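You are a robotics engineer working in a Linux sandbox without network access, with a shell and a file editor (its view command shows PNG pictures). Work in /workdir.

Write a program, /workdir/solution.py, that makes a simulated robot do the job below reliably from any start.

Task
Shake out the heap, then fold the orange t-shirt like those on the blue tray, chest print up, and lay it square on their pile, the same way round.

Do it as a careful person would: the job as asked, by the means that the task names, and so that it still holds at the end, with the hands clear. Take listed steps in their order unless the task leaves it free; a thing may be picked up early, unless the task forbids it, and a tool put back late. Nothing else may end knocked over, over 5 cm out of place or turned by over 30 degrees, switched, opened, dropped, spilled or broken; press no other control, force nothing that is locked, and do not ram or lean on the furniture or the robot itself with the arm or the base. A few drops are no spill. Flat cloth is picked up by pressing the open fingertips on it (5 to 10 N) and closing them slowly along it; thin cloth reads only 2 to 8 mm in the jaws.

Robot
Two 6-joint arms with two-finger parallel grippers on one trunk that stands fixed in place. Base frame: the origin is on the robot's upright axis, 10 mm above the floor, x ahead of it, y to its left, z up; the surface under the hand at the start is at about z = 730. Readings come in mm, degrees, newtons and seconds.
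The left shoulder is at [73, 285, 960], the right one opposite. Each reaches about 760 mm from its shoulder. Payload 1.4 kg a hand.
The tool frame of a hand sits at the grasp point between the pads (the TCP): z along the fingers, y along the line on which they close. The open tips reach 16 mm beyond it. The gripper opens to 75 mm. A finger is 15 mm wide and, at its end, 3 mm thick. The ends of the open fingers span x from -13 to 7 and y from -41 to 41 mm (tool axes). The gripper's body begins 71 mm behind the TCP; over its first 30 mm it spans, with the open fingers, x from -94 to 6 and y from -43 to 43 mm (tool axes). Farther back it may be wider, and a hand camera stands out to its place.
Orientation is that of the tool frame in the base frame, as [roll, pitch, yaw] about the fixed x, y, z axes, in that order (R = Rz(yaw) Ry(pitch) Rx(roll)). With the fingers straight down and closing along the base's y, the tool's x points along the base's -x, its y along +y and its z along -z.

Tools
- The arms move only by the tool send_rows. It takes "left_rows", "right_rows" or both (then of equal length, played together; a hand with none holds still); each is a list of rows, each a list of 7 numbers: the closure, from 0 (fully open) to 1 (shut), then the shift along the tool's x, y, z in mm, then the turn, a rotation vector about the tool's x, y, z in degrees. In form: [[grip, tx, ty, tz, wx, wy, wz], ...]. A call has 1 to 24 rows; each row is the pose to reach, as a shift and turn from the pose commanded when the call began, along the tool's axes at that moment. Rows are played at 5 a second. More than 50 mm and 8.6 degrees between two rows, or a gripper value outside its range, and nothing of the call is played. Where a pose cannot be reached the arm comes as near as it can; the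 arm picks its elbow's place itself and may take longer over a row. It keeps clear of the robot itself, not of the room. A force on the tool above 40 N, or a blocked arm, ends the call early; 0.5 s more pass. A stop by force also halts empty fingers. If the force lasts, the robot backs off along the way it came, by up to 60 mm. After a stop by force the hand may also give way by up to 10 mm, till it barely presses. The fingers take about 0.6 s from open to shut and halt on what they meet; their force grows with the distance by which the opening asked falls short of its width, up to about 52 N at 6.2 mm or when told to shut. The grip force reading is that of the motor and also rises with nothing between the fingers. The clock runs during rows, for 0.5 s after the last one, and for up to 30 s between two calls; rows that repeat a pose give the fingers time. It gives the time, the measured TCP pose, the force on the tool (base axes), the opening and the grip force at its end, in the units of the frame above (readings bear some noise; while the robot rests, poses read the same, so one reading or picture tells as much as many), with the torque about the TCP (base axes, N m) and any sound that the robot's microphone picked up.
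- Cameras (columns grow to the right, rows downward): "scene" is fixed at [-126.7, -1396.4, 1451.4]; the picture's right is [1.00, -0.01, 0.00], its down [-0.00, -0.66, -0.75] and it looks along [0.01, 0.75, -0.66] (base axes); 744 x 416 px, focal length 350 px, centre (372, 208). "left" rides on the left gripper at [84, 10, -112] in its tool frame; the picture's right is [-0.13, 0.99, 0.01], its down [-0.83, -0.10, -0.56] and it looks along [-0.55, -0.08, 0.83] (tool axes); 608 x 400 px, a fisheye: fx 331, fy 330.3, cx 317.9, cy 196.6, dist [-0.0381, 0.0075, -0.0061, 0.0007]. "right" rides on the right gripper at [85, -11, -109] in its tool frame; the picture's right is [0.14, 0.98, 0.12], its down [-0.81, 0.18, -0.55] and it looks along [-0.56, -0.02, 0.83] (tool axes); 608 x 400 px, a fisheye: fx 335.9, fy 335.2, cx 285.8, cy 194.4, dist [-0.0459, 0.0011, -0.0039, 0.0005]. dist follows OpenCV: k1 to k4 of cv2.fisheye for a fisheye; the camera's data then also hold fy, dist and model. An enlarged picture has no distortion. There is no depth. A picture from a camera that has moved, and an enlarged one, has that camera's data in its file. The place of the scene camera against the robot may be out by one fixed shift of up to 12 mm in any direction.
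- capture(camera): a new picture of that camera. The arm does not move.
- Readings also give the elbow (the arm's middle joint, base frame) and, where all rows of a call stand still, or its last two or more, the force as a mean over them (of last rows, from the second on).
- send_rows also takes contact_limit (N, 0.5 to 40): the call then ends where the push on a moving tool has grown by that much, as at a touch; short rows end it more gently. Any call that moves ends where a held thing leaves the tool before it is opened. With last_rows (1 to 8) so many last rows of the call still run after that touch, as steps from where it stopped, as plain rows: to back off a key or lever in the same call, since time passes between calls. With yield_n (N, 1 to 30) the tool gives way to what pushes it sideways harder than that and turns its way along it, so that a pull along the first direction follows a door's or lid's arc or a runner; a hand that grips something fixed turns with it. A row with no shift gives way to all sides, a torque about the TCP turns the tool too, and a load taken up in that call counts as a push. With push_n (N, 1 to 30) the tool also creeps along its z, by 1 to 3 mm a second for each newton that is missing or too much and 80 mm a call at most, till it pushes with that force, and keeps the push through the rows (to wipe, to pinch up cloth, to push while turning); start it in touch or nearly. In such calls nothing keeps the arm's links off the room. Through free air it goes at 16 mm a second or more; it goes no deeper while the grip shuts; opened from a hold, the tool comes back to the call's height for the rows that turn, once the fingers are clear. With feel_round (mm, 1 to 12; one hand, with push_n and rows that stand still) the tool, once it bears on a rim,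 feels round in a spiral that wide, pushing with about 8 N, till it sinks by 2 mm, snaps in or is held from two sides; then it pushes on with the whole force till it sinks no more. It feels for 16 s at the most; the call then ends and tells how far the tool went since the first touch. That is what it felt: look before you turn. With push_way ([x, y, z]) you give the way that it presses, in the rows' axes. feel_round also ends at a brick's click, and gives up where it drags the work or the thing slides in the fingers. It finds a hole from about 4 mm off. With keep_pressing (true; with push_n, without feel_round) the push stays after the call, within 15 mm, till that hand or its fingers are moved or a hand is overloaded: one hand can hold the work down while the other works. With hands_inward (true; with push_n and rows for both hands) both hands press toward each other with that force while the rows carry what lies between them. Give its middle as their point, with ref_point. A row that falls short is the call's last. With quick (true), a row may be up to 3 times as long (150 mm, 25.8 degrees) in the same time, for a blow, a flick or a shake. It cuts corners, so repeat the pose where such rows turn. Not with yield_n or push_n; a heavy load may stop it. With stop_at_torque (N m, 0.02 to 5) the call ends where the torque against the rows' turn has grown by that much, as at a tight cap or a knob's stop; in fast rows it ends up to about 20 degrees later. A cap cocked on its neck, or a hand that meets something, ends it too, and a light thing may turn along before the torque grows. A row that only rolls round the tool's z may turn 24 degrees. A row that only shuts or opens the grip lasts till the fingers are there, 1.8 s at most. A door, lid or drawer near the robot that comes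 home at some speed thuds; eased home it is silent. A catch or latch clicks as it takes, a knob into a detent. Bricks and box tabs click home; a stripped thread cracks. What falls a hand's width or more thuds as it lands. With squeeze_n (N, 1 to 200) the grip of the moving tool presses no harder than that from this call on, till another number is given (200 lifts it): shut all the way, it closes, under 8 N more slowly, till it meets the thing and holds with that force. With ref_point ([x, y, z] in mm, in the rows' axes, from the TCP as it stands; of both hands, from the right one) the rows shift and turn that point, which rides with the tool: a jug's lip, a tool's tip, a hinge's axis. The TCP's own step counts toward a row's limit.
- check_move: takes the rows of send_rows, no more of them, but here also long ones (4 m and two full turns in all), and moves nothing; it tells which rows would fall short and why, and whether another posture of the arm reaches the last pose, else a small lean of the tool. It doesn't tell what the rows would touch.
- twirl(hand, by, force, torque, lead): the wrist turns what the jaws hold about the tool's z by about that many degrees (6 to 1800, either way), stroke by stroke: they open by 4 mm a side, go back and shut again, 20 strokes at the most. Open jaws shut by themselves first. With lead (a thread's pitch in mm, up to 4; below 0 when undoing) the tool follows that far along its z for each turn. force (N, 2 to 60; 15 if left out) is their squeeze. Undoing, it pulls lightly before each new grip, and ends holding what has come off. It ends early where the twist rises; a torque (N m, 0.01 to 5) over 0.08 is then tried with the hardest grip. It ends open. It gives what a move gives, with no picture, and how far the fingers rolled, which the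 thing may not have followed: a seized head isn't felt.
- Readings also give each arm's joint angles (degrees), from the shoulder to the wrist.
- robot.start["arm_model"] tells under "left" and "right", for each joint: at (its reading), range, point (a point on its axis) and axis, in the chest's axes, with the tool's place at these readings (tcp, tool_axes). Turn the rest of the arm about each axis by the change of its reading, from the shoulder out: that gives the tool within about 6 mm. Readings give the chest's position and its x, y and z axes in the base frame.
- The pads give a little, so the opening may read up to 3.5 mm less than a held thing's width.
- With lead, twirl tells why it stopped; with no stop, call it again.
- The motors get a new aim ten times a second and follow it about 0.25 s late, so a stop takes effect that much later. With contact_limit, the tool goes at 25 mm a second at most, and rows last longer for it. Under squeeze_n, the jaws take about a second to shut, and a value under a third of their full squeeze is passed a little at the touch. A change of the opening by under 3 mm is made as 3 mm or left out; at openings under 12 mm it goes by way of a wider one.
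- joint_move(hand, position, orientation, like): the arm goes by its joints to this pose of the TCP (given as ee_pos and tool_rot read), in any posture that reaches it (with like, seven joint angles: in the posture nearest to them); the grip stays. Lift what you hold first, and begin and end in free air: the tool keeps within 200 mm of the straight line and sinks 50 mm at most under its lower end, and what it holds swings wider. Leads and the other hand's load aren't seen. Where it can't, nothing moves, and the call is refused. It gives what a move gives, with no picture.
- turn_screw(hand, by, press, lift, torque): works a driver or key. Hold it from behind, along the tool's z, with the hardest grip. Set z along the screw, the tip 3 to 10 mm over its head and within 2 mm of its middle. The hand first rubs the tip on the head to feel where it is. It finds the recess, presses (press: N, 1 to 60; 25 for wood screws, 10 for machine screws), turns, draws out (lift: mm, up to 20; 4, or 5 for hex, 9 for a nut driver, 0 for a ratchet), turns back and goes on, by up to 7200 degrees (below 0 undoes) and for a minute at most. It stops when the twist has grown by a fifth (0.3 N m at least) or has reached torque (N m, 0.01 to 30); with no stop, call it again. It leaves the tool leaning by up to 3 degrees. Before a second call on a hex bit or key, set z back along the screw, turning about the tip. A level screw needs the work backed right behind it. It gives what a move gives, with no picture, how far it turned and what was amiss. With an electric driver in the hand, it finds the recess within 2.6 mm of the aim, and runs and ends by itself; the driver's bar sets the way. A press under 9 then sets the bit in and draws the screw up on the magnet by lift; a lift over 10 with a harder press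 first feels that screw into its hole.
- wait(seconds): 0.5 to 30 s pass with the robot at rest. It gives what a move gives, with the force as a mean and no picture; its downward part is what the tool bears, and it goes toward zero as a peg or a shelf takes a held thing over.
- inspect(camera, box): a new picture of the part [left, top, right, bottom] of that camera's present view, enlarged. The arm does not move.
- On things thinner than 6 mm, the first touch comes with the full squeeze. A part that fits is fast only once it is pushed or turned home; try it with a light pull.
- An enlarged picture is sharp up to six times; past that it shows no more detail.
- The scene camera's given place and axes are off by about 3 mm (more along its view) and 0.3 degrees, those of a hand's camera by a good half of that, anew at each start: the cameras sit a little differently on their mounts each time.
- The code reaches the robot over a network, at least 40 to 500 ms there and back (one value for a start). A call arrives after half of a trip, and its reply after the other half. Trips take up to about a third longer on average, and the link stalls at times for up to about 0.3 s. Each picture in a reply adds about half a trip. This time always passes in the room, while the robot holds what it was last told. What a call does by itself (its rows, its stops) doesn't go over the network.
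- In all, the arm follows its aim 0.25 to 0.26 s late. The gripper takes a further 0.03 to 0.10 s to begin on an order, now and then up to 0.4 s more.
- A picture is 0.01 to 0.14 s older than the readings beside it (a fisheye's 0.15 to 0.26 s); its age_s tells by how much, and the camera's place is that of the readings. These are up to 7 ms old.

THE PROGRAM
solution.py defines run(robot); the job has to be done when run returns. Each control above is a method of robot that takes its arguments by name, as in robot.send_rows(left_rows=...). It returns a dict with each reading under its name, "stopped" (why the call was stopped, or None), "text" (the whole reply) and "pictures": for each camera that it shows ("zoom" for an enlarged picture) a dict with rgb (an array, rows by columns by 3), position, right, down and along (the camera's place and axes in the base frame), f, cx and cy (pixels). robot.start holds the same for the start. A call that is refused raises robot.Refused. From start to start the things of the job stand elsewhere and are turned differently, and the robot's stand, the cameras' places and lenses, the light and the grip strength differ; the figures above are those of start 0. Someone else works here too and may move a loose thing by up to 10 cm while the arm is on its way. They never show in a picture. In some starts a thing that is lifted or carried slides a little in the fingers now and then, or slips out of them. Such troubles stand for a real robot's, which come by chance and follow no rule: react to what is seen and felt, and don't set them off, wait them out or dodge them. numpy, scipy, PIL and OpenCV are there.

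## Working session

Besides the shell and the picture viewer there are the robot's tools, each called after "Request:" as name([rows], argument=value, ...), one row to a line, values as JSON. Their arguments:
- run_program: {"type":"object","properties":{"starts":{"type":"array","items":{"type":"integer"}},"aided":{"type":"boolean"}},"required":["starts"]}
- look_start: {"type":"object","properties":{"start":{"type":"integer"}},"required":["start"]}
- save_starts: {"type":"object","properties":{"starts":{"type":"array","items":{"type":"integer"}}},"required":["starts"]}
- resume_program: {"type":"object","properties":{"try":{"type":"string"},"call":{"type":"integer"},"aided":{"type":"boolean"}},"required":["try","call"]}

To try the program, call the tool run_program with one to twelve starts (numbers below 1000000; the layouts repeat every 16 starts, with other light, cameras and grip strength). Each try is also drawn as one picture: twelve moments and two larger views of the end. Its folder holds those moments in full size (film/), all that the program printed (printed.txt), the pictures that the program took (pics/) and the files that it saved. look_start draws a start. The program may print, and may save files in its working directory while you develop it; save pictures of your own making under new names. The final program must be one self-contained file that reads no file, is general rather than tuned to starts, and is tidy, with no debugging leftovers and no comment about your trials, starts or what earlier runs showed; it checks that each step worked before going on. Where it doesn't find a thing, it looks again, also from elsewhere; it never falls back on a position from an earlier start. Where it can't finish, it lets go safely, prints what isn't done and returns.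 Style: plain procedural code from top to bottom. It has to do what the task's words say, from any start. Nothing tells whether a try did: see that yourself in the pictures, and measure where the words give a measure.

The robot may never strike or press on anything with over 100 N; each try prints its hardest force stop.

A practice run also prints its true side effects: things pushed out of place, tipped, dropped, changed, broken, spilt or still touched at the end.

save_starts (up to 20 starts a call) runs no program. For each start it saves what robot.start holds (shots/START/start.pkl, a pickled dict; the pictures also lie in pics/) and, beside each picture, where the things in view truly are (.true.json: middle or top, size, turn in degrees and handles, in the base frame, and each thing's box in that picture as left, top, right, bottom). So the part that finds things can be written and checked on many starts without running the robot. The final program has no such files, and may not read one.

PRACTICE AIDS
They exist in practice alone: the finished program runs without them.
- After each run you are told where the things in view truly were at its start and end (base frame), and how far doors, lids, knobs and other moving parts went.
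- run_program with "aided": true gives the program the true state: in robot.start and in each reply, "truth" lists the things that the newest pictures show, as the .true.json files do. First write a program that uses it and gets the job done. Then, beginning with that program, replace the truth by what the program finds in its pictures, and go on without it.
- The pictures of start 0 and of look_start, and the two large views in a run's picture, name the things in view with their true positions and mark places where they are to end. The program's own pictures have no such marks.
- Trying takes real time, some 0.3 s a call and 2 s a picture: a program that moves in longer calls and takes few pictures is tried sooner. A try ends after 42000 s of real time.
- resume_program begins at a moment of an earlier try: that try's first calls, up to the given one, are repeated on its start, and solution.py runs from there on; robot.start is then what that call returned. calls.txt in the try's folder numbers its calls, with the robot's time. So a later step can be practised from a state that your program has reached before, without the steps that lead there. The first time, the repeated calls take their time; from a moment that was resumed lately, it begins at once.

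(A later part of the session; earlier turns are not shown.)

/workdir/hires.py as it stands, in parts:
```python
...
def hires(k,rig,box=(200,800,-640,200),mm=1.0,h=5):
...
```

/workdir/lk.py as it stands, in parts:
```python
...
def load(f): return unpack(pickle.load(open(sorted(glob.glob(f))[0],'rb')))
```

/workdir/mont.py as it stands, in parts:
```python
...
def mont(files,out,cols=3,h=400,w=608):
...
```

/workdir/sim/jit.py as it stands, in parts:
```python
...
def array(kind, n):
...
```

```bash
cd /workdir; cat src/dev.py src/e3.py src/e4.py
```

```text
import pickle, time, os, traceback
np.set_printoptions(precision=1, suppress=True, linewidth=200)
LOG = []


def note(*a):
    with open("log.txt", "a") as f:
        print(*a, file=f)


def pack(o):
    if isinstance(o, dict):
        return {k: (("png", cv2.imencode(".png", v.astype(np.uint8))[1], v.dtype) if k in ("rgb", "free", "shirt", "cloth") else pack(v)) for k, v in o.items() if k not in ("robot", "log", "bare")}
    if isinstance(o, list):
        return [pack(v) for v in o]
    return o


def keep(tag, o):
    pickle.dump(pack(o), open(f"k{len(LOG):02d}_{tag}.pkl", "wb"))
    LOG.append(tag)


class Spy:
    def __init__(s, robot):
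        s.r, s.start, s.Refused, s.truth, s.t0, s.clock = robot, robot.start, robot.Refused, {}, time.time(), robot.start.get("clock", 0)

    def __getattr__(s, name):
        def call(**kw):
            t = time.time()
            r = getattr(s.r, name)(**kw)
            seen = set()
            for thing in r.get("truth") or []:
                n = thing["name"] + ("2" if thing["name"] in seen else "")
                seen.add(n)
                s.truth[n] = thing
            if name in ("send_rows", "wait"):
                n = max([len(kw.get(h + "_rows", [])) for h in HANDS])
                note(f"[{r['clock']:.1f} +{r['clock'] - s.clock:.1f} w{time.time() - t:.0f}/{time.time() - s.t0:.0f}] {name} n{n} {'Q' if kw.get('quick') else ''}", r["stopped"] or "",
                     *[f"{h[0]}: {np.array(r[h + '_ee_pos'])} F{np.array(r[h + '_ft_force'])} g{r[h + '_grip_width']}/{r[h + '_grasp_force']}" for h in HANDS if h + "_rows" in kw])
                extra = [l for l in r["text"].splitlines() if not l.startswith(("left", "right", "clock", "chest", "truth"))]
                if extra:
                    note("    TEXT", " | ".join(extra)[:600])
                s.clock = r["clock"]
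            return r
        return call


def new_rig(robot):
    rig = {"robot": Spy(robot), "reply": robot.start}
    rig["aim"] = {hand: np.r_[read_joints(rig, hand), 1 - robot.start[hand + "_grip_width"] / 75] for hand in HANDS}
    return rig


def which_start(robot):
    for n in range(16):
        if np.allclose(pickle.load(open(f"/workdir/shots/{n}/start.pkl", "rb"))["left_ee_pos"], robot.start["left_ee_pos"], atol=0.6):
            return n


def look(rig, tag, zoom=True):
    views, zooms = [], []
    for q in OVERVIEW:
        go(rig, {"left": np.r_[q * MIRROR, 1], "right": np.r_[q, 1]}, rest=1)
        views += [take_view(rig, hand) for hand in HANDS]
        if zoom:
            zooms += [take_view(rig, hand, [150, 0, 450, 300]) for hand in HANDS]
    sight = join_views(rig, views)
    keep(tag, dict(sight, zooms=zooms, truth=dict(rig["robot"].truth)))
    note("LOOK", tag, rig["robot"].truth.get("orange t-shirt"))
    return sight


def snap(rig, tag, cams=("scene",), name="orange t-shirt"):
    pics = [rig["robot"].capture(camera=c)["pictures"][c] for c in cams]
    keep("snap_" + tag, dict(pics=pics, truth=dict(rig["robot"].truth), tips=[fingertips(rig, h) for h in HANDS]))
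    note("SNAP", tag, [fingertips(rig, h) for h in HANDS], rig["robot"].truth.get(name))


def repl(rig, n):
    done = set()
    while os.path.exists("/workdir/ctl/keep"):
        for f in sorted(os.listdir("/workdir/ctl")):
            if f.endswith(".py") and f not in done:
                done.add(f)
                try:
                    exec(open("/workdir/ctl/" + f).read(), globals())
                    step(rig, n)
                except Exception:
                    note(traceback.format_exc())
                note("DONE", f)
        time.sleep(1)


def tip_spot(mask, way, inset=30):
    pts = MAP_POINTS[mask]
    tip = pts[np.argmax(pts @ way)]
    out = unit(tip - pts[length(pts - tip) < 80].mean(0))
    return tip - inset * out, heading(out)


def lobe_spot(mask, hand="right"):
    pts = MAP_POINTS[mask]
    share = ndimage.gaussian_filter(mask * 1.0, 20)[mask]
    share = share + (length(pts - FOOT[hand][:2]) > 600) + (pts[:, 0] < 270)
    tip = pts[np.argmin(share)]
    out = unit(tip - pts[length(pts - tip) < 80].mean(0))
    return tip - 25 * out, heading(out)


def strip(rig, spot, ridge, last, tag, **how):
    z = rig["table_z"] + 3
    P = lambda x, y, h: np.array([[x, y, z + h]], float)
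    top = 1570 - z
    a, b = np.array([330, -470.]), np.array([500, 90.])
    u = unit(b - a)
    path = route(P(*spot, 0), (P(*spot, 60), 70), (P(*(0.6 * spot + 0.4 * a), 400), 130), (P(*a, 660), 110), (P(*a, top), 45))
    k = len(path)
    if last:
        rest = route(path[-1], (P(*(a + 130 * u), top - 130), 65), (P(*(a + 330 * u), top - 330), 100), (P(*(b - 220 * u), 250), 130), (P(*b, 25), 110))
    else:
        rest = route(path[-1], (P(*(a + 130 * u), top - 130), 65), (P(*(a + 250 * u), top - 280), 100), (P(*b, top - 640), 130))
    path = np.vstack([path, rest[1:]])
    plan = plan_carry(rig, ["right"], path, ridge, np.r_[3, np.zeros(len(path) - 1)])
    note("STRIP", tag, spot, ridge, how, plan["room"])
    pinch(rig, plan, **how)
    follow(rig, plan, slice(5, k + 4))
    snap(rig, tag, ("scene", "right"))
    follow(rig, plan, [k + 3] * 4 + list(range(k + 4, len(path) + 4)), shifts=np.r_[-70, 0, -70, 0, np.zeros(len(path) - k)][:, None, None] * [1, 0, 0.3])
    let_go(rig, plan)


def pair(rig, x, h, d, y=-215):
    return np.array([[x, y + d / 2, rig["table_z"] + 3 + h], [x, y - d / 2, rig["table_z"] + 3 + h]], float)


def swing_to(a, b, count):
    """two-hand rows keeping the distance"""
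    t = np.linspace(0, 1, count + 1)[1:, None]
    mid = a.mean(0) + t * (b.mean(0) - a.mean(0))
    va, vb = a[0] - a[1], b[0] - b[1]
    v = at_height(direction(heading(va) + t[:, 0] * wrap(heading(vb) - heading(va))), 0) * (length(va) + t * (length(vb) - length(va)))
    return np.stack([mid + v / 2, mid - v / 2], 1)


def two_hands(rig, spots, ridges, lay, tag, limit=960, **how):
    spots = at_height(spots, rig["table_z"] + 3)
    d = length(spots[0] - spots[1])
    half = swing_to(spots + up(60), pair(rig, 340, 620, d), 2)[0]
    half[:, 2] = rig["table_z"] + 480
    path = np.vstack([[spots], [spots + up(60)], swing_to(spots + up(60), half, 4), swing_to(half, pair(rig, 340, 620, d), 2)])
    plan = plan_carry(rig, HANDS, path, np.vstack([ridges] + [[0, 0]] * 7), np.r_[3, np.zeros(6), 1], release=False)
    note("TWO", tag, spots, ridges, lay, how, plan["room"])
    if plan["room"][:-4].min() < -15:
        raise Trouble("no room")
    pinch(rig, plan, **how)
    follow(rig, plan, slice(5, -4))
    want = d
    for _ in range(6):
        got = length(fingertips(rig, "left") - fingertips(rig, "right"))
        note("  spread", want, got)
        if want - got > 30 or want >= limit:
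            break
        new = min(want + 100, limit)
        plan = plan_carry(rig, HANDS, np.array([pair(rig, 340, 620, w) for w in ((want + new) / 2, new)]), 0, 1, plan["axes"][-5], False)
        follow(rig, plan, [4, 5])
        want = new
    d = got - 10
    snap(rig, tag + "_taut", ("scene", "left", "right"))
    shake = [(340, 620), (440, 540), (330, 630), (440, 540), (330, 630)]
    if lay == "out":
        way = shake + [(290, 660), (290, 660), (290, 620), (290, 560), (350, 490), (420, 420), (490, 350), (550, 270), (590, 160), (620, 70), (630, 25)]
    else:
        way = shake + [(285, 680), (255, 690), (255, 690), (255, 670), (340, 560), (470, 518), (605, 495), (549, 620), (610, 505), (620, 369), (560, 260), (470, 160), (380, 80), (300, 25)]
    path = np.array([pair(rig, x, h, min(d, np.interp(h, [100, 400], [720, 900]))) for x, h in way])
    plan = plan_carry(rig, HANDS, path, 0, 1, plan["axes"][-5])
    note(plan["room"])
    follow(rig, plan, slice(4, -4))
    snap(rig, tag + "_laid")
    let_go(rig, plan)


def heap_lane(rig, n):
    how = {0: dict(opening=55), 1: dict(opening=40), 2: dict(opening=70), 6: dict(opening=55, rows=3)}[n]
    sight = look(rig, "heap")
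    strip(rig, *lobe_spot(sight["shirt"]), False, "s1", **how)
    sight = look(rig, "s1")
    u = unit([170, 560.])
    strip(rig, *tip_spot(sight["shirt"] & grow(map_polygon(rig["table"]), -5), -u), True, "s2", **how)
    sight = look(rig, "s2")
    m = sight["shirt"] & grow(map_polygon(rig["table"]), -5)
    (a, ra), (b, rb) = tip_spot(m, u), tip_spot(m, -u)
    two_hands(rig, np.array([a, b]), [ra, rb], "out", "d3", **how)
    sight = look(rig, "d3")
    m = sight["shirt"] & grow(map_polygon(rig["table"]), -5)
    (a, ra), (b, rb), (c, rc) = tip_spot(m, [0, 1]), tip_spot(m, [0, -1]), tip_spot(m, [-1, 0])
    if length(c - b) > 280 and length(c - FOOT["left"][:2]) < 630:
        two_hands(rig, np.array([c, b]), [rc, rb], "fling" if n in (0, 1) else "out", "a4", **how)
    else:
        two_hands(rig, np.array([a, c]), [ra, rc], "fling" if n in (0, 1) else "out", "a4", **how)
    sight = look(rig, "a4")
    m = sight["shirt"] & grow(map_polygon(rig["table"]), -5)
    pts = MAP_POINTS[m]
    own = np.array(rig["robot"].truth["orange t-shirt"]["own_corners"])[:, :2]
    cand = []
    for p in own:
        p = pts[np.argmin(length(pts - p))]
        out = unit(p - pts[length(pts - p) < 80].mean(0))
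        cand.append((p - 30 * out, heading(out), ndimage.gaussian_filter(m * 1.0, 15)[m][np.argmin(length(pts - p))]))
    best = None
    for i in range(4):
        for j in range(4):
            a, b = cand[i][0], cand[j][0]
            if i != j and length(a - FOOT["left"][:2]) < 640 and length(b - FOOT["right"][:2]) < 640 and length(a - b) > 230 and a[1] > b[1] - 30:
                score = (3 if {i, j} == {0, 1} else 2.6 if {i, j} == {2, 3} else 1) - 4 * (cand[i][2] + cand[j][2])
                if best is None or score > best[0]:
                    best = (score, i, j)
    note("best", best)
    _, i, j = best
    two_hands(rig, np.array([cand[i][0], cand[j][0]]), [cand[i][1], cand[j][1]], "fling", "a5", **how)
    look(rig, "a5")


def pile_lane(rig, n):
    name = "folded orange t-shirt"
    how = dict(opening=55, force=5) if n == 4 else dict(opening=70, force=8)
    def frame():
        t = rig["robot"].truth[name]
        note("PILE", t, rig["robot"].truth.get(name + "2"), rig["robot"].truth.get("shirt tray"))
        c = np.array(t["corners"])
        c = c[np.argsort(c[:, 0])]
        near, far = c[:2][np.argsort(-c[:2, 1])], c[2:][np.argsort(-c[2:, 1])]
        return near, far, at_height(unit(far.mean(0) - near.mean(0)), 0)
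    look(rig, "pile")
    near, far, u = frame()
    z = near[:, 2].mean() - 5
    near[:, 2] = far[:, 2] = z
    v = np.array([-u[1], u[0], 0])
    spots = near + 35 * u + np.outer([-25, 25], v)
    sm = max(s for s in range(0, 320, 5) if length((spots[1] + s * u - FOOT["right"])[:2]) < 745)
    way = [(0, 0), (0, 50), (30, 150), (60, 260), (30, 360), (sm - 280, 380), (sm - 280, 380), (sm - 280, 380), (sm - 140, 380), (sm, 360), (sm, 300), (sm - 30, 170), (sm / 2 - 10, 80), (0, 10)]
    plan = plan_carry(rig, HANDS, np.array([spots + s * u + [0, 0, h] for s, h in way]), heading(v), 3)
    note("P1", sm, plan["room"])
    pinch(rig, plan, **how)
    snap(rig, "p1_pinched", ("left", "right"), name)
    follow(rig, plan, slice(5, 11))
    snap(rig, "p1_up", ("scene", "left", "right"), name)
    follow(rig, plan, slice(11, -4))
    snap(rig, "p1_down", ("scene", "left", "right"), name)
    let_go(rig, plan)
    look(rig, "p1")
    near2, far2, u2 = frame()
    spot = near2.mean(0) + 35 * u2
    spot[2] = z
    goal = near.mean(0) + 35 * u
    path = route(spot[None], (spot[None] + [0, 0, 50], 60), ((goal + 300 * u + [0, 0, 380])[None], 100))
    k = len(path)
    path = np.vstack([path, route(path[-1], ((goal + 300 * u + [0, 0, 310])[None], 80), (goal[None] + [0, 0, 10], 80))[1:]])
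    plan = plan_carry(rig, ["left"], path, heading(v), 3)
    note("P2", plan["room"])
    pinch(rig, plan, **how)
    follow(rig, plan, slice(5, k + 4))
    snap(rig, "p2_up", ("scene", "left"), name)
    follow(rig, plan, slice(k + 4, -4))
    let_go(rig, plan)
    look(rig, "p2")
    near2, far2, u2 = frame()
    spot = far2[1] - 30 * u2 + 30 * v
    spot[2] = z
    path = route(spot[None], (spot[None] + [0, 0, 50], 60), (np.array([[420, 200, 1430.]]), 110))
    k = len(path)
    path = np.vstack([path, route(path[-1], (np.array([[300, 0, 1400.]]), 80), (np.array([[700, 0, 900.]]), 100))[1:]])
    plan = plan_carry(rig, ["left"], path, 0, 0)
    note("P3", plan["room"])
    pinch(rig, plan, **how)
    follow(rig, plan, slice(5, k + 4))
    snap(rig, "p3_up", ("scene", "left"), name)
    follow(rig, plan, slice(k + 4, -4))
    let_go(rig, plan)
    look(rig, "p3")
    frame()


def run(robot):
    rig = new_rig(robot)
    n = which_start(robot)
    note("start", n)
    survey(rig)
    keep("rig", rig)
    try:
        (pile_lane if n in (4, 7) else heap_lane)(rig, n)
    except Exception:
        note(traceback.format_exc())
    repl(rig, n)


def run(robot):
    rig = new_rig(robot)
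    rig["errors"] = {h: np.zeros(24) for h in HANDS}
    rig["table_z"] = 735
    go(rig, {"left": np.r_[PARKED * MIRROR, 1], "right": np.r_[inverse("right", np.array([400, -60, 950.]), attitude(0, 0)), 0.25]})
    p0, R0 = forward("right", rig["aim"]["right"])[:2]
    first = True
    for y, z in ((-180, 760), (-180, 830), (-180, 900), (-540, 790), (20, 790)):
        for yaw, tilt in ((0, 0), (0, 20), (0, 40), (0, -20), (60, 0), (90, 0), (-60, 20), (120, 0)):
            R = attitude(yaw, tilt)
            xs = np.linspace(380, 150, 24)
            if (np.abs(inverse("right", np.array([300, y, z * 1.]), R)[5]) > 115):
                continue
            rows = [[0.25, *((np.array([x, y, z]) - p0) @ R0), *Rotation.from_matrix(R0.T @ R).as_rotvec(degrees=True)] for x in xs]
            r = robot.check_move(right_rows=np.array(rows).tolist())
            if first:
                note(r.keys())
            note(y, z, yaw, tilt, r["text"][:1500 if first else 260].replace("\n", " | "))
            first = False
    for x in (300, 280, 260):
        R = attitude(0, 15)
        go(rig, {"right": np.r_[inverse("right", np.array([x, -20, 960.]), R), 0.25]})
        try:
            play(rig, {"right": [np.r_[inverse("right", np.array([x, -20, z * 1.]), R), 0.25] for z in (900, 840, 800, 770, 770, 770, 770)]})
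        except Trouble as t:
            note(t)
        note(rig["reply"]["text"], rig["reply"].keys())
        rig["aim"]["right"][:6] = read_joints(rig, "right")
```

View /workdir/runs/006_start0/film.png

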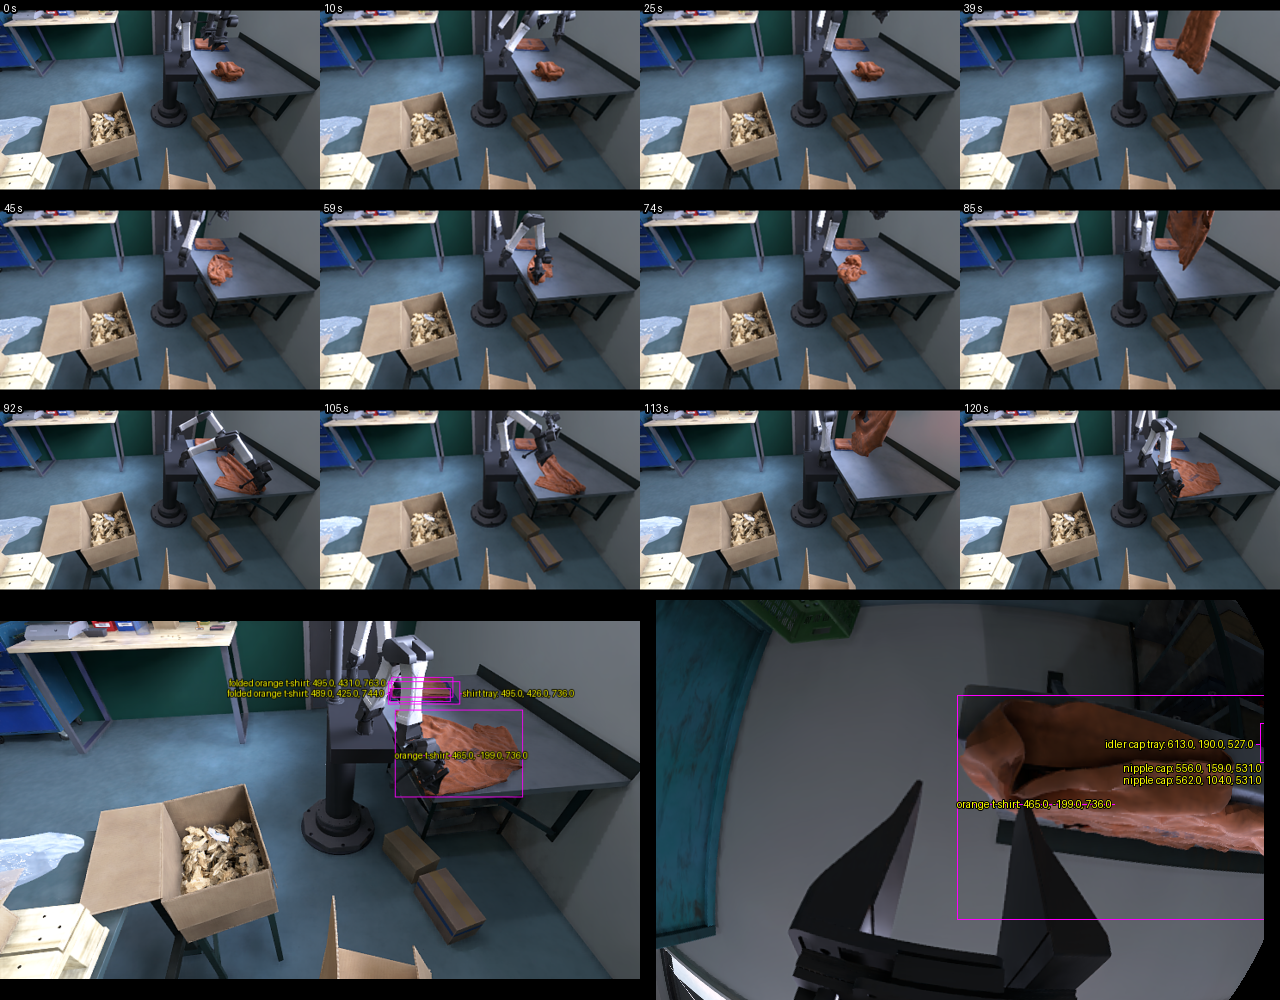

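```bash
cd /workdir; ls runs/006_start*/ | head -100; cat lk.py mont.py hires.py; cat runs/006_start0/log.txt | cut -c1-220 | head -120
```

```text
runs/006_start0/:
calls.txt
film
film.png
k00_rig.pkl
k01_heap.pkl
k02_snap_s1.pkl
k03_s1.pkl
k04_snap_s2.pkl
k05_s2.pkl
k06_snap_d3_taut.pkl
k07_snap_d3_laid.pkl
k08_d3.pkl
k09_snap_a4_taut.pkl
k10_snap_a4_laid.pkl
log.txt
pics
printed.txt
solution.py

runs/006_start1/:
calls.txt
film
film.png
k00_rig.pkl
k01_heap.pkl
k02_snap_s1.pkl
k03_s1.pkl
k04_snap_s2.pkl
k05_s2.pkl
k06_snap_d3_taut.pkl
k07_snap_d3_laid.pkl
k08_d3.pkl
log.txt
pics
printed.txt
solution.py

runs/006_start2/:
calls.txt
film
film.png
k00_rig.pkl
k01_heap.pkl
log.txt
pics
printed.txt
solution.py

runs/006_start4/:
calls.txt
film
film.png
k00_rig.pkl
k01_pile.pkl
k02_snap_p1_pinched.pkl
k03_snap_p1_up.pkl
k04_snap_p1_down.pkl
k05_p1.pkl
k06_snap_p2_up.pkl
k07_p2.pkl
k08_snap_p3_up.pkl
k09_p3.pkl
log.txt
pics
printed.txt
solution.py

runs/006_start6/:
calls.txt
film
film.png
k00_rig.pkl
k01_heap.pkl
k02_snap_s1.pkl
k03_s1.pkl
log.txt
pics
printed.txt
solution.py

runs/006_start7/:
calls.txt
film
film.png
k00_rig.pkl
k01_pile.pkl
k02_snap_p1_pinched.pkl
log.txt
pics
printed.txt
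solution.py
import pickle,cv2,numpy as np,glob
def unpack(o):
    if isinstance(o,dict): return {k:unpack(v) for k,v in o.items()}
    if isinstance(o,list): return [unpack(v) for v in o]
    if isinstance(o,tuple) and len(o)==3 and isinstance(o[0],str) and o[0]=='png': return cv2.imdecode(o[1],-1).astype(o[2])
    return o
def load(f): return unpack(pickle.load(open(sorted(glob.glob(f))[0],'rb')))
import sys,cv2,numpy as np,glob,os
def mont(files,out,cols=3,h=400,w=608):
    ims=[]
    for f in files:
        im=cv2.imread(f) if isinstance(f,str) else f
        s=min(h/im.shape[0],w/im.shape[1])
        im=cv2.resize(im,(int(im.shape[1]*s),int(im.shape[0]*s)),interpolation=cv2.INTER_AREA)
        o=np.zeros((h,w,3),np.uint8); o[:im.shape[0],:im.shape[1]]=im
        if isinstance(f,str):
            p=f.split('/'); lab=(p[1].split('start')[-1]+':' if p[0]=='runs' else '')+os.path.basename(f)[:-4]
            cv2.putText(o,lab,(3,14),0,.5,(0,0,0),3);cv2.putText(o,lab,(3,14),0,.5,(0,255,255),1)
        ims.append(o)
    while len(ims)%cols: ims.append(np.zeros((h,w,3),np.uint8))
    cv2.imwrite(out,np.vstack([np.hstack(ims[i:i+cols]) for i in range(0,len(ims),cols)]),[1,90])
if __name__=='__main__':
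    cols,w,h=map(int,sys.argv[2].split(','))
    mont(sys.argv[3:],sys.argv[1],cols,h,w)
from lk import *
import solution as S
def hires(k,rig,box=(200,800,-640,200),mm=1.0,h=5):
    X,Y=np.meshgrid(np.arange(box[1],box[0],-mm),np.arange(box[3],box[2],-mm),indexing='ij')
    P=np.dstack([X,Y,X*0+rig['table_z']+h]);rgb=np.zeros(X.shape+(3,),np.uint8);best=np.zeros(X.shape)
    for v,w in [(v,1) for v in k['views']]+[(v,1.3) for v in k['zooms']]:
        c=S.true_camera(v,rig['errors'][v['hand']]);px=S.project(c,P);f=S.sample(v['free'],px,0)>0
        worth=f*w*(1.3 if v['hand']=='right' else 1)*(c['position'][2]-P[...,2])/S.length(P-c['position']);m=worth>best
        rgb[m]=S.sample(c['rgb'],px)[m];best=np.maximum(best,worth)
    return rgb[...,::-1].copy()
start 0
[1.8 +1.8 w1/2] send_rows n6 Q  l: [ 289.6  302.4 1081.4] F[1.8 0.1 2.3] g0.0/38.2 r: [ 289.1 -301.7 1084. ] F[0.1 0.5 0.7] g0.0/33.9
[4.7 +2.9 w2/5] send_rows n9 Q  l: [ 388.3  398.5 1196.3] F[-0.3 -0.6  0.5] g0.0/38.5 r: [ 387.2 -397.6 1193.5] F[ 0.4  1.  -0.7] g0.0/34.5
[6.5 +1.8 w1/9] send_rows n4 Q  l: [ 462.8  209.3 1165.3] F[ 4.4 -1.4  5.3] g0.0/38.5 r: [ 462.8 -210.1 1164.1] F[-2.3 -0.6 -0.6] g0.0/34.5
[8.5 +2.0 w1/12] send_rows n5 Q  l: [ 497.8  420.5 1106.9] F[-3.7 -0.3 -2. ] g0.0/38.6 r: [ 500.9 -424.3 1106.2] F[ 3.7 -0.3  3.2] g0.0/34.6
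[10.3 +1.8 w1/15] send_rows n4 Q  l: [480.3 216.3 995.3] F[ 1.1 -1.   1.8] g0.0/38.4 r: [ 479.9 -224.3 1000.1] F[-3.2 -0.9 -1.9] g0.0/33.7
[12.3 +2.0 w1/18] send_rows n5 Q  l: [ 604.6  187.4 1008.1] F[1.4 0.  0.6] g0.0/38.9 r: [ 606.8 -191.2 1016.9] F[ 0.1  0.5 -0.3] g0.0/34.6
[14.9 +2.6 w2/22] send_rows n8 Q  l: [414.4 400.6 967.7] F[ 1.4  0.1 -0.1] g0.0/38.8 r: [ 413.4 -405.4  965.8] F[ 3.4 -1.4  1.3] g0.0/34.0
[17.1 +2.2 w2/25] send_rows n6 Q  l: [ 456.   394.  1163.8] F[1.4 0.1 0.7] g0.0/38.6 r: [ 450.6 -395.7 1161.2] F[-2.1  0.4 -1.8] g0.0/35.2
[18.9 +1.8 w1/29] send_rows n4 Q  l: [ 465.1  217.6 1164.7] F[ 1.5 -0.7  0.3] g0.0/38.9 r: [ 463.5 -221.1 1167.6] F[-1.6 -0.7 -1.3] g0.0/34.5
[20.6 +1.7 w1/32] send_rows n3 Q  l: [ 390.3  199.9 1196.5] F[ 0.7 -1.3  1.2] g0.0/39.0 r: [ 389.7 -203.3 1198.8] F[-0.3 -1.4  0.2] g0.0/34.6
[25.2 +4.6 w3/40] send_rows n3 Q  l: [ 443.5  269.8 1166.2] F[-2.4 -0.7 -3.4] g0.0/39.3 r: [ 443.6 -269.3 1170.2] F[ 0.9  0.6 -1.1] g0.0/34.2
[27.2 +2.0 w1/44] send_rows n3 Q  l: [ 431.8  207.8 1189.5] F[-3.7 -1.4 -4.8] g0.0/39.2 r: [ 434.2 -207.4 1190.4] F[0.2 0.9 1.7] g0.0/34.2
[29.2 +2.0 w1/49] send_rows n3 Q  l: [ 407.7  156.7 1233.1] F[-3.  -0.1 -3.6] g0.0/39.0 r: [ 409.6 -157.7 1232.9] F[ 4.1 -0.6  3.8] g0.0/34.4
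LOOK heap {'name': 'orange t-shirt', 'centre': [479.0, -250.0, 769.0], 'corners': [[432.0, -351.0, 739.0], [590.0, -295.0, 782.0], [542.0, -130.0, 739.0], [352.0, -186.0, 740.0]], 'top_z': 846.0, 'own_corners': [[434.0, 
STRIP s1 [ 373.  -197.7] 157.13336924441077 {'opening': 55} [36.  30.  26.8 23.9 18.4 19.4 23.2 37.5 41.  39.2 38.8 35.5 37.1 38.6 30.3 16.5 31.1 38.4 35.4 46.5 48.6 46.1 41.  38.7 36.5 37.6 41.  44.5 36.9]
[32.7 +3.5 w2/55] send_rows n8 Q  l: [ 310.6  327.  1203.8] F[0.9 0.1 0.9] g0.0/38.8 r: [ 346.1 -209.1  913.8] F[1.9 2.6 2.1] g55.1/0.1
[35.9 +3.2 w70/125] send_rows n13 Q  r: [ 371.2 -197.1  747. ] F[-0.4  0.1  4.8] g5.9/18.1
[39.2 +3.3 w81/206] send_rows n13 Q  r: [ 323.7 -472.8 1558.4] F[-0.5 -0.5 -0.4] g4.8/52.4
SNAP s1 [array([ 320.3,  321.8, 1194.9]), array([ 329.6, -469.8, 1565.7])] {'name': 'orange t-shirt', 'centre': [335.0, -487.0, 1206.0], 'corners': [[415.0, -555.0, 869.0], [432.0, -420.0, 1379.0], [265.0, -399.0, 977.0]
[43.3 +4.1 w65/278] send_rows n15 Q  r: [492.1  91.1 928.7] F[-2.4 -3.  -1.2] g4.8/51.4
[45.5 +2.2 w33/311] send_rows n7 Q  r: [ 470.8   68.6 1108.8] F[-0.7 -0.4 -0.7] g44.8/0.1
[48.1 +2.6 w2/313] send_rows n10 Q  l: [ 442.8  270.4 1164.7] F[-1.2  0.4  0. ] g0.0/38.8 r: [ 447.1 -268.4 1166.1] F[-2.8 -0.5 -4.5] g0.0/39.8
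[50.1 +2.0 w1/318] send_rows n3 Q  l: [ 431.8  207.7 1186.9] F[0.5 0.2 0.7] g0.0/39.1 r: [ 431.7 -208.  1188.5] F[1.  0.4 0.3] g0.0/40.4
[52.1 +2.0 w1/322] send_rows n3 Q  l: [ 406.3  157.2 1230.5] F[-0.1  0.1 -1. ] g0.0/39.2 r: [ 407.8 -159.  1229.8] F[-3.7  2.1 -3.8] g0.0/40.1
LOOK s1 {'name': 'orange t-shirt', 'centre': [428.0, -137.0, 748.0], 'corners': [[354.0, -418.0, 732.0], [624.0, 59.0, 732.0], [537.0, 155.0, 736.0], [299.0, -396.0, 752.0]], 'top_z': 792.0, 'own_corners': [[354.0, -418.
STRIP s2 [ 342.5 -384.1] -94.83719351757533 {'opening': 55} [29.3 30.5 31.  30.1 18.4 30.5 37.2 26.5 16.6 18.5 14.4 16.7 18.5 26.7 40.2 25.6 43.2 29.9 19.5 12.2 11.  14.3 22.1 29.9 37.5 42.  45.9 17.5 37.5 46.5 45.7 42.8
[55.4 +3.3 w2/328] send_rows n7 Q  l: [ 315.1  327.8 1205.7] F[ 0.4 -0.2  1.2] g0.0/38.8 r: [ 320.8 -376.5  921. ] F[4.2 0.4 0.5] g55.1/0.0
[58.6 +3.2 w45/373] send_rows n13 Q  r: [ 340.7 -380.3  749.5] F[-1.   1.6  7.7] g8.1/19.0
[62.4 +3.8 w67/440] send_rows n13 Q  r: [ 338.7 -465.1 1549.8] F[-1.   1.  -5.9] g7.8/15.3
SNAP s2 [array([ 324.7,  322.9, 1196.9]), array([ 341. , -472.9, 1560.6])] {'name': 'orange t-shirt', 'centre': [354.0, -452.0, 1174.0], 'corners': [[408.0, -533.0, 1064.0], [447.0, -430.0, 1038.0], [287.0, -368.0, 897.0
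[67.0 +4.6 w75/520] send_rows n18 Q  r: [488.1  82.  767.6] F[-3.8 -5.   0.9] g7.0/13.2
[69.1 +2.1 w28/549] send_rows n7 Q  r: [474.3  68.1 940.2] F[-0.4 -1.5 -1.8] g45.1/0.0
[71.5 +2.4 w2/551] send_rows n9 Q  l: [ 442.4  273.1 1169. ] F[-1.   0.1 -0.9] g0.0/39.3 r: [ 446.  -270.  1164.8] F[3.3 0.7 3.2] g0.0/39.7
[73.5 +2.0 w1/556] send_rows n3 Q  l: [ 432.2  209.7 1190. ] F[-0.3  0.4  0.3] g0.0/39.4 r: [ 432.6 -205.4 1184.4] F[ 1.4 -0.6  1.4] g0.0/40.3
[75.5 +2.0 w1/561] send_rows n3 Q  l: [ 408.6  157.8 1229.6] F[0.7 0.4 1.1] g0.0/38.2 r: [ 408.2 -154.2 1229.4] F[-2.5 -0.5 -2.6] g0.0/40.4
LOOK s2 {'name': 'orange t-shirt', 'centre': [368.0, -142.0, 754.0], 'corners': [[295.0, -376.0, 741.0], [520.0, 118.0, 738.0], [508.0, 123.0, 744.0], [213.0, -227.0, 739.0]], 'top_z': 829.0, 'own_corners': [[520.0, 118.
TWO d3 [[ 499.2   87.1  732.3]
 [ 302.  -344.6  732.3]] [np.float64(56.02413559135777), np.float64(-122.29435745930685)] out {'opening': 55} [21.7 24.6 19.5 15.6 12.4 12.5 25.5 32.4 19.7 12.1 18.5 14.3 15.6 15.7 15.7 15.7]
[79.7 +4.2 w3/568] send_rows n11 Q  l: [471.4  97.  921. ] F[0.2 0.4 1.2] g54.8/0.2 r: [ 271.8 -343.7  914.6] F[ 2.5 -0.8  1.4] g55.1/0.1
[82.9 +3.2 w41/609] send_rows n13 Q  l: [491.3  85.8 748.7] F[-3.3  3.5  5.9] g7.0/11.5 r: [ 295.1 -342.6  747.4] F[-3.   1.3 13.6] g3.3/52.1
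[85.1 +2.2 w37/645] send_rows n7 Q  l: [ 327.6   29.  1350.8] F[ 0.8 -3.6  4.7] g6.7/11.0 r: [ 332.1 -454.9 1350.2] F[ 1.1  1.2 -2.5] g3.3/52.3
  spread 474.6674609132257 474.18408470162996
[86.2 +1.1 w15/660] send_rows n2 Q  l: [ 328.3   74.7 1353.7] F[-0.1 -2.  -0.6] g6.7/11.0 r: [ 332.5 -496.  1351.1] F[-0.8  2.7 -5.9] g3.3/52.0
  spread 574.6674609132257 560.0527761919711
[87.4 +1.2 w21/682] send_rows n2   l: [ 332.8   99.8 1351.1] F[-0.1 -6.3  0.2] g7.4/14.9 r: [ 331.3 -515.6 1360.5] F[-0.4  7.9 -4.6] g3.3/51.4
  spread 674.6674609132257 604.0149530120788
SNAP d3_taut [array([ 344.8,   90.6, 1348.8]), array([ 338.7, -513.3, 1361.1])] {'name': 'orange t-shirt', 'centre': [333.0, -244.0, 1219.0], 'corners': [[334.0, -557.0, 1204.0], [357.0, 92.0, 1061.0], [284.0, 96.0, 1346
[27.6 27.6 27.6 27.6 27.6 45.6 25.3 45.6 25.1 14.9 14.9 15.7 20.3 37.7 49.7 59.6 66.1 65.2 56.7 30.5 50.5 49.9 49.1 46.3]
[92.0 +4.6 w62/755] send_rows n16 Q  l: [620.8  75.4 775.9] F[-0.2 -1.1  0.5] g6.7/11.7 r: [ 624.3 -500.6  765.3] F[-7.4  4.6  2. ] g3.3/51.9
SNAP d3_laid [array([629. ,  71.9, 762. ]), array([ 630.5, -500.4,  753.6])] {'name': 'orange t-shirt', 'centre': [571.0, -238.0, 747.0], 'corners': [[653.0, -512.0, 754.0], [655.0, 69.0, 780.0], [492.0, 111.0, 732.0], [
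[94.6 +2.6 w34/792] send_rows n7 Q  l: [599.4  92.7 939.9] F[ 3.2 -0.7  0.9] g44.8/0.0 r: [ 603.7 -500.2  936.8] F[ 0.7 -0.1 -2.2] g45.1/0.1
[97.1 +2.5 w4/796] send_rows n9 Q  l: [ 442.   268.9 1165.1] F[-2.2  0.3 -4.5] g0.0/33.9 r: [ 444.  -272.3 1162.6] F[-4.2  0.3 -4.6] g0.0/37.3
[99.1 +2.0 w1/801] send_rows n3 Q  l: [ 434.8  206.2 1189. ] F[-0.4 -0.3 -1.3] g0.0/33.8 r: [ 430.1 -207.6 1188.4] F[ 0.2 -0.5  0.9] g0.0/37.7
[101.0 +1.9 w1/805] send_rows n3 Q  l: [ 410.8  156.1 1230.6] F[-1.3 -0.2 -0.8] g0.0/34.1 r: [ 406.4 -157.8 1231.4] F[ 0.6 -0.7  0.6] g0.0/37.3
LOOK d3 {'name': 'orange t-shirt', 'centre': [574.0, -237.0, 745.0], 'corners': [[658.0, -513.0, 757.0], [662.0, 83.0, 747.0], [492.0, 111.0, 732.0], [322.0, -388.0, 732.0]], 'top_z': 784.0, 'own_corners': [[638.0, 123.0
TWO a4 [[ 628.6   85.5  732.3]
 [ 351.9 -381.   732.3]] [np.float64(71.8207299812451), np.float64(-174.30156570766061)] fling {'opening': 55} [32.2 25.4 21.5 18.  12.  11.7 21.1 38.1 39.2 28.5 28.7 29.6 29.1 28.8 28.8 28.8]
[105.5 +4.5 w3/812] send_rows n12 Q  l: [604.   99.4 912.6] F[-8.4  1.  -0.3] g55.5/0.1 r: [ 324.9 -378.7  919.5] F[ 1.4 -0.3  1.2] g54.8/0.1
[108.7 +3.2 w34/846] send_rows n13 Q  l: [622.8  88.6 747.4] F[0.4 0.8 5.6] g6.7/9.2 r: [ 344.8 -384.4  744.3] F[-1.4 -0.6  6.4] g3.7/51.8
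[110.8 +2.1 w29/875] send_rows n7 Q  l: [ 334.1   64.7 1352.3] F[ 0.2  1.1 -7.4] g4.4/52.3 r: [ 332.6 -482.1 1347.4] F[-0.2  0.9 -4.1] g3.3/51.9
  spread 542.4495876127826 531.7286490019161
[111.9 +1.1 w14/889] send_rows n2 Q  l: [ 331.3  111.6 1351.2] F[-0.4 -2.1  1.2] g4.4/51.7 r: [ 332.4 -528.5 1345.7] F[-0.4  3.7 -5.2] g3.3/52.3
  spread 642.4495876127826 626.9504764299802
[113.1 +1.2 w15/905] send_rows n2 Q  l: [ 327.7  142.8 1347.9] F[-0.7 -5.  -5.3] g4.4/51.7 r: [ 334.3 -560.3 1353.6] F[-1.2  5.9 -3.7] g3.7/52.2
  spread 742.4495876127826 689.4284080078528
SNAP a4_taut [array([ 336.4,  131.4, 1344. ]), array([ 341.4, -557.9, 1354.1])] {'name': 'orange t-shirt', 'centre': [349.0, -201.0, 1205.0], 'corners': [[349.0, -572.0, 1341.0], [358.0, 165.0, 1352.0], [304.0, 143.0, 13
[28.  28.  28.  28.  28.  44.7 26.  44.7 26.1 17.5 12.5 12.5 11.7 28.  48.6 54.5 16.9 38.9 58.2 59.  37.5 21.8 11.3 15.4 19.7 25.1 33.5]
[118.3 +5.2 w68/982] send_rows n19 Q  l: [322.4 120.4 789.1] F[-0.1 -0.3  0.7] g4.1/51.9 r: [ 289.8 -540.1  757.5] F[ 0.  -0.2  2.2] g3.3/51.7
SNAP a4_laid [array([328.4, 114.8, 774.9]), array([ 299.3, -539.8,  749.2])] {'name': 'orange t-shirt', 'centre': [466.0, -198.0, 740.0], 'corners': [[704.0, -390.0, 744.0], [789.0, -61.0, 743.0], [342.0, 160.0, 753.0], 
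[119.7 +1.4 w14/999] send_rows n7 Q  l: [321.9 127.3 787.7] F[-0.5  0.6 -0.3] g44.8/0.1 r: [ 289.9 -548.2  763.6] F[-0.2 -0.5 -2.4] g44.8/0.1
Traceback (most recent call last):
  File "solution.py", line 869, in run
    (pile_lane if n in (4, 7) else heap_lane)(rig, n)
    ~~~~~~~~~~~~~~~~~~~~~~~~~~~~~~~~~~~~~~~~~^^^^^^^^
  File "solution.py", line 778, in heap_lane
    two_hands(rig, np.array([a, c]), [ra, rc], "fling" if n in (0, 1) else "out", "a4", **how)
    ~~~~~~~~~^^^^^^^^^^^^^^^^^^^^^^^^^^^^^^^^^^^^^^^^^^^^^^^^^^^^^^^^^^^^^^^^^^^^^^^^^^^^^^^^^
  File "solution.py", line 758, in two_hands
    let_go(rig, plan)
    ~~~~~~^^^^^^^^^^^
  File "solution.py", line 576, in let_go
    follow(rig, plan, [-5, -5, -5, -4, -3, -2, -1], 1 - opening / 75, up([1, 2, 4, 0, 0, 0, 0]))
    ~~~~~~^^^^^^^^^^^^^^^^^^^^^^^^^^^^^^^^^^^^^^^^^^^^^^^^^^^^^^^^^^^^^^^^^^^^^^^^^^^^^^^^^^^^^^
  File "solution.py", line 559, in follow
    play(rig, {hand: [np.r_[motor_joints(rig, hand, path[k, i], axes[k, i], forces[k, i]), closures[k]] for k in range(len(path))]
    ~~~~^^^^^^^^^^^^^^^^^^^^^^^^^^^^^^^^^^^^^^^^^^^^^^^^^^^^^^^^^^^^^^^^^^^^^^^^^^^^^^^^^^^^^^^^^^^^^^^^^^^^^^^^^^^^^^^^^^^^^^^^^^
  File "solution.py", line 196, in play
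    raise Trouble(f"a move ended early ({rig['reply']['stopped'] or 'it fell short'})")
<run_path>.Trouble: a move ended early (it fell short)
```

```bash
cd /workdir; export OMP_NUM_THREADS=1; cat > /tmp/q.py <<'E'
from lk import *
from hires import hires
from mont import mont
ims=[]
for n,tag in ((4,'pile'),(0,'d3'),(1,'d3')):
    rig=load(f'runs/006_start{n}/k*_rig.pkl');k=load(f'runs/006_start{n}/k??_{tag}.pkl')
    if tag=='pile':
        c=rig['room'][7:9];ims.append(hires(k,rig,(c[0]-250,c[0]+250,c[1]-230,c[1]+230),0.8,42))
    else: ims.append(hires(k,rig))
k=load('runs/006_start0/k10*.pkl');ims.append(cv2.resize(k['pics'][0]['rgb'][60:230,420:660,::-1],None,fx=3,fy=3,interpolation=2))
mont(ims,'v/m.jpg',2,520,720)
E
cp /tmp/q.py q.py; python3 q.py
```

```text
(no output)
```

View /workdir/v/m.jpg

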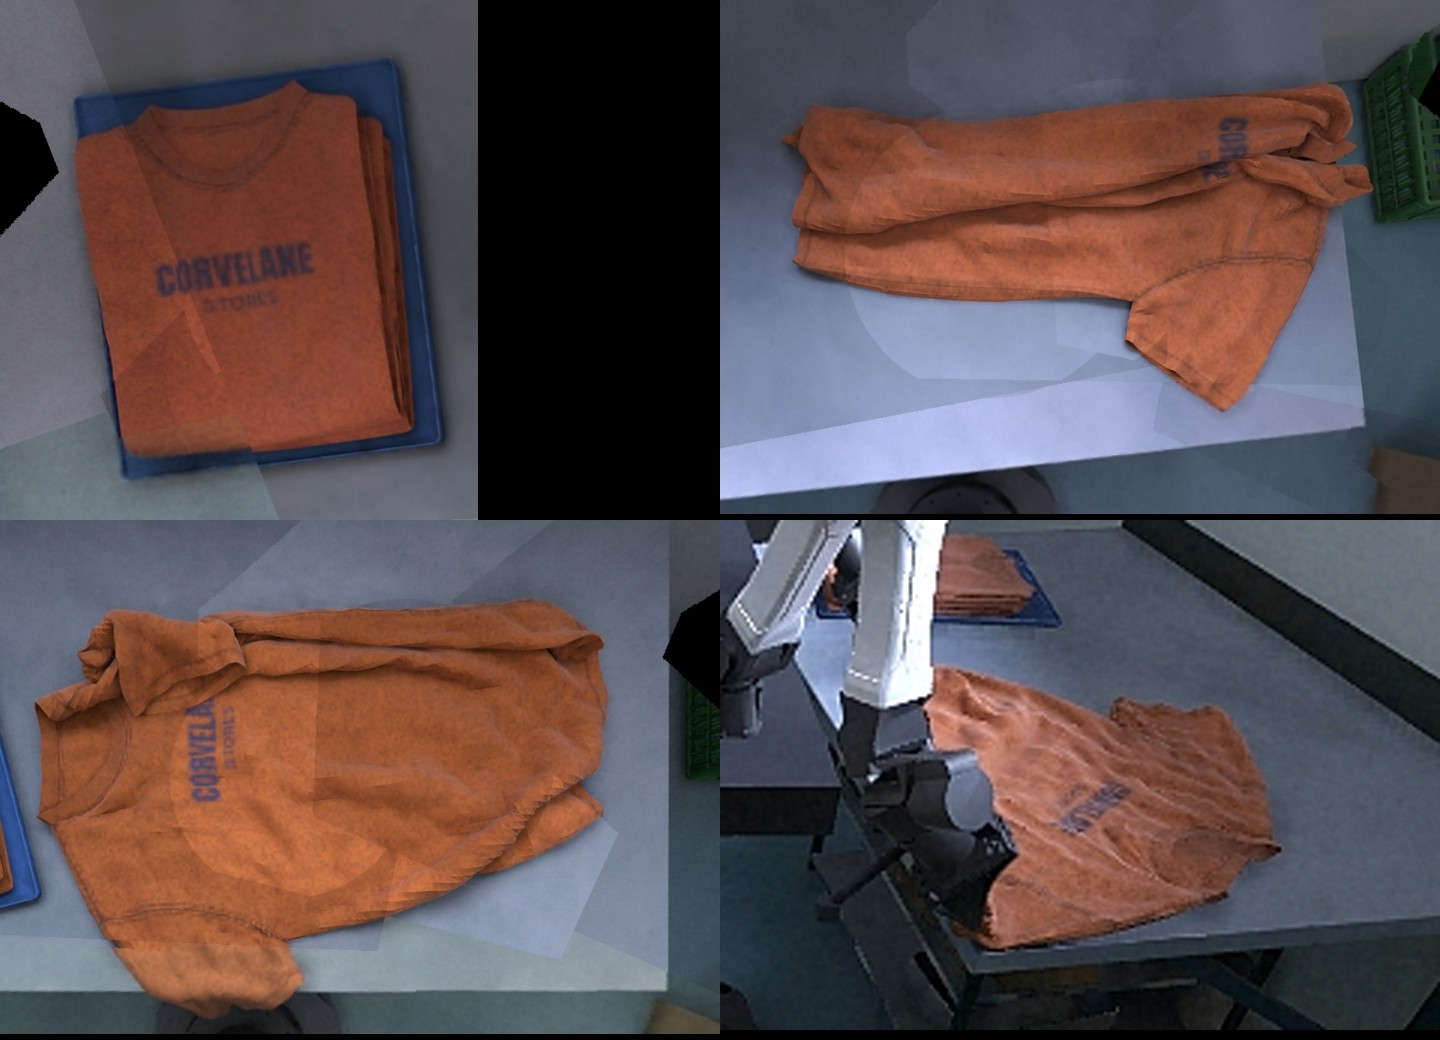

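```bash
cd /workdir; export OMP_NUM_THREADS=1; cat > q.py <<'E'
import pickle,json,glob,numpy as np
np.set_printoptions(precision=0,suppress=True,linewidth=200)
for n in range(16):
    s=pickle.load(open(f'shots/{n}/start.pkl','rb'))
    try: room=pickle.load(open(f'v/rig{n}.pkl','rb'))['room']
    except: room=None
    t=json.load(open(glob.glob(f'shots/{n}/pics/*scene.true.json')[0]))
    t=t if isinstance(t,list) else t.get('things',t)
    P=[np.array(x['corners']) for x in t if x['name'].startswith('folded')]
    print(n,room,np.array(s['pictures']['scene']['position']),[np.sort(np.linalg.norm(c-np.roll(c,1,0),axis=1)) for c in P][:1])
print([x for x in t if 'tray' in x['name'] and 'shirt' in x['name']], [x for x in t if x['name'].startswith('folded')][0])
E
python3 q.py
```

```text
0 None [ -127. -1396.  1451.] []
1 [ 249. 1054. -582.  616.   -0.  732.   69.  511.  346.   15.  317.  398.    8.] [ 782. -553. 1423.] []
2 [ 227. 1032. -589.  607.    4.  736.   69.  452.  371.  -11.  317.  397.    8.] [ -312. -1567.  2304.] [array([262., 276., 292., 342.])]
3 [ 255. 1063. -613.  586.    6.  726.   69.  482.  378.   11.  317.  397.    9.] [ 317.  361. 1641.] [array([261., 275., 293., 342.])]
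4 [ 242. 1050. -588.  615.    1.  730.   70.  520.  351.    8.  318.  398.    8.] [ -380. -1300.  1522.] []
5 [ 225. 1032. -582.  615.   -6.  729.   70.  515.  324.   10.  317.  398.    9.] [ -881. -1572.  1463.] [array([251., 261., 319., 342.])]
6 [ 245. 1052. -614.  584.    5.  735.   69.  501.  410.  -10.  316.  395.    9.] [ -263. -1213.  1648.] []
7 [ 240. 1046. -580.  614.   -7.  730.   69.  564.  293.   -9.  316.  394.   10.] [ -782. -1613.  1478.] [array([250., 261., 318., 341.])]
8 [ 238. 1047. -601.  598.    5.  730.   68.  448.  364.    6.  316.  396.    8.] [ -233. -1342.  1983.] [array([250., 262., 318., 342.])]
9 [ 247. 1052. -585.  611.    2.  731.   69.  524.  396.   -0.  319.  397.    9.] [  564. -1135.  1418.] [array([250., 262., 318., 342.])]
10 [ 229. 1035. -614.  584.   -2.  747.   69.  494.  340.  -16.  315.  395.   10.] [  840. -1267.  1616.] [array([250., 261., 318., 342.])]
11 [ 245. 1050. -606.  588.   -1.  731.   69.  534.  357.    5.  316.  397.    9.] [ -537. -1002.  1719.] [array([261., 276., 293., 341.])]
12 [ 231. 1039. -584.  615.    0.  744.   70.  529.  359.  -14.  316.  397.    8.] [ -261. -1418.  1367.] [array([277., 284., 292., 317.])]
13 None [  190. -1366.  1373.] [array([250., 261., 318., 342.])]
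14 None [ 245.  517. 1647.] [array([261., 276., 293., 342.])]
15 None [ -403. -1118.  1689.] [array([250., 261., 318., 342.])]
[{'name': 'shirt tray', 'centre': [473.0, 357.0, 752.0], 'size': [315.0, 395.0, 12.0], 'yaw': -108.0, 'tilt': 0, 'foot_top_z': [746.0, 758.0], 'box': [392, 73, 458, 101]}] {'name': 'folded orange t-shirt', 'centre': [475.0, 361.0, 778.0], 'corners': [[592.0, 204.0, 782.0], [644.0, 460.0, 785.0], [332.0, 523.0, 779.0], [260.0, 284.0, 778.0]], 'top_z': 789.0, 'box': [395, 70, 452, 95]}
```

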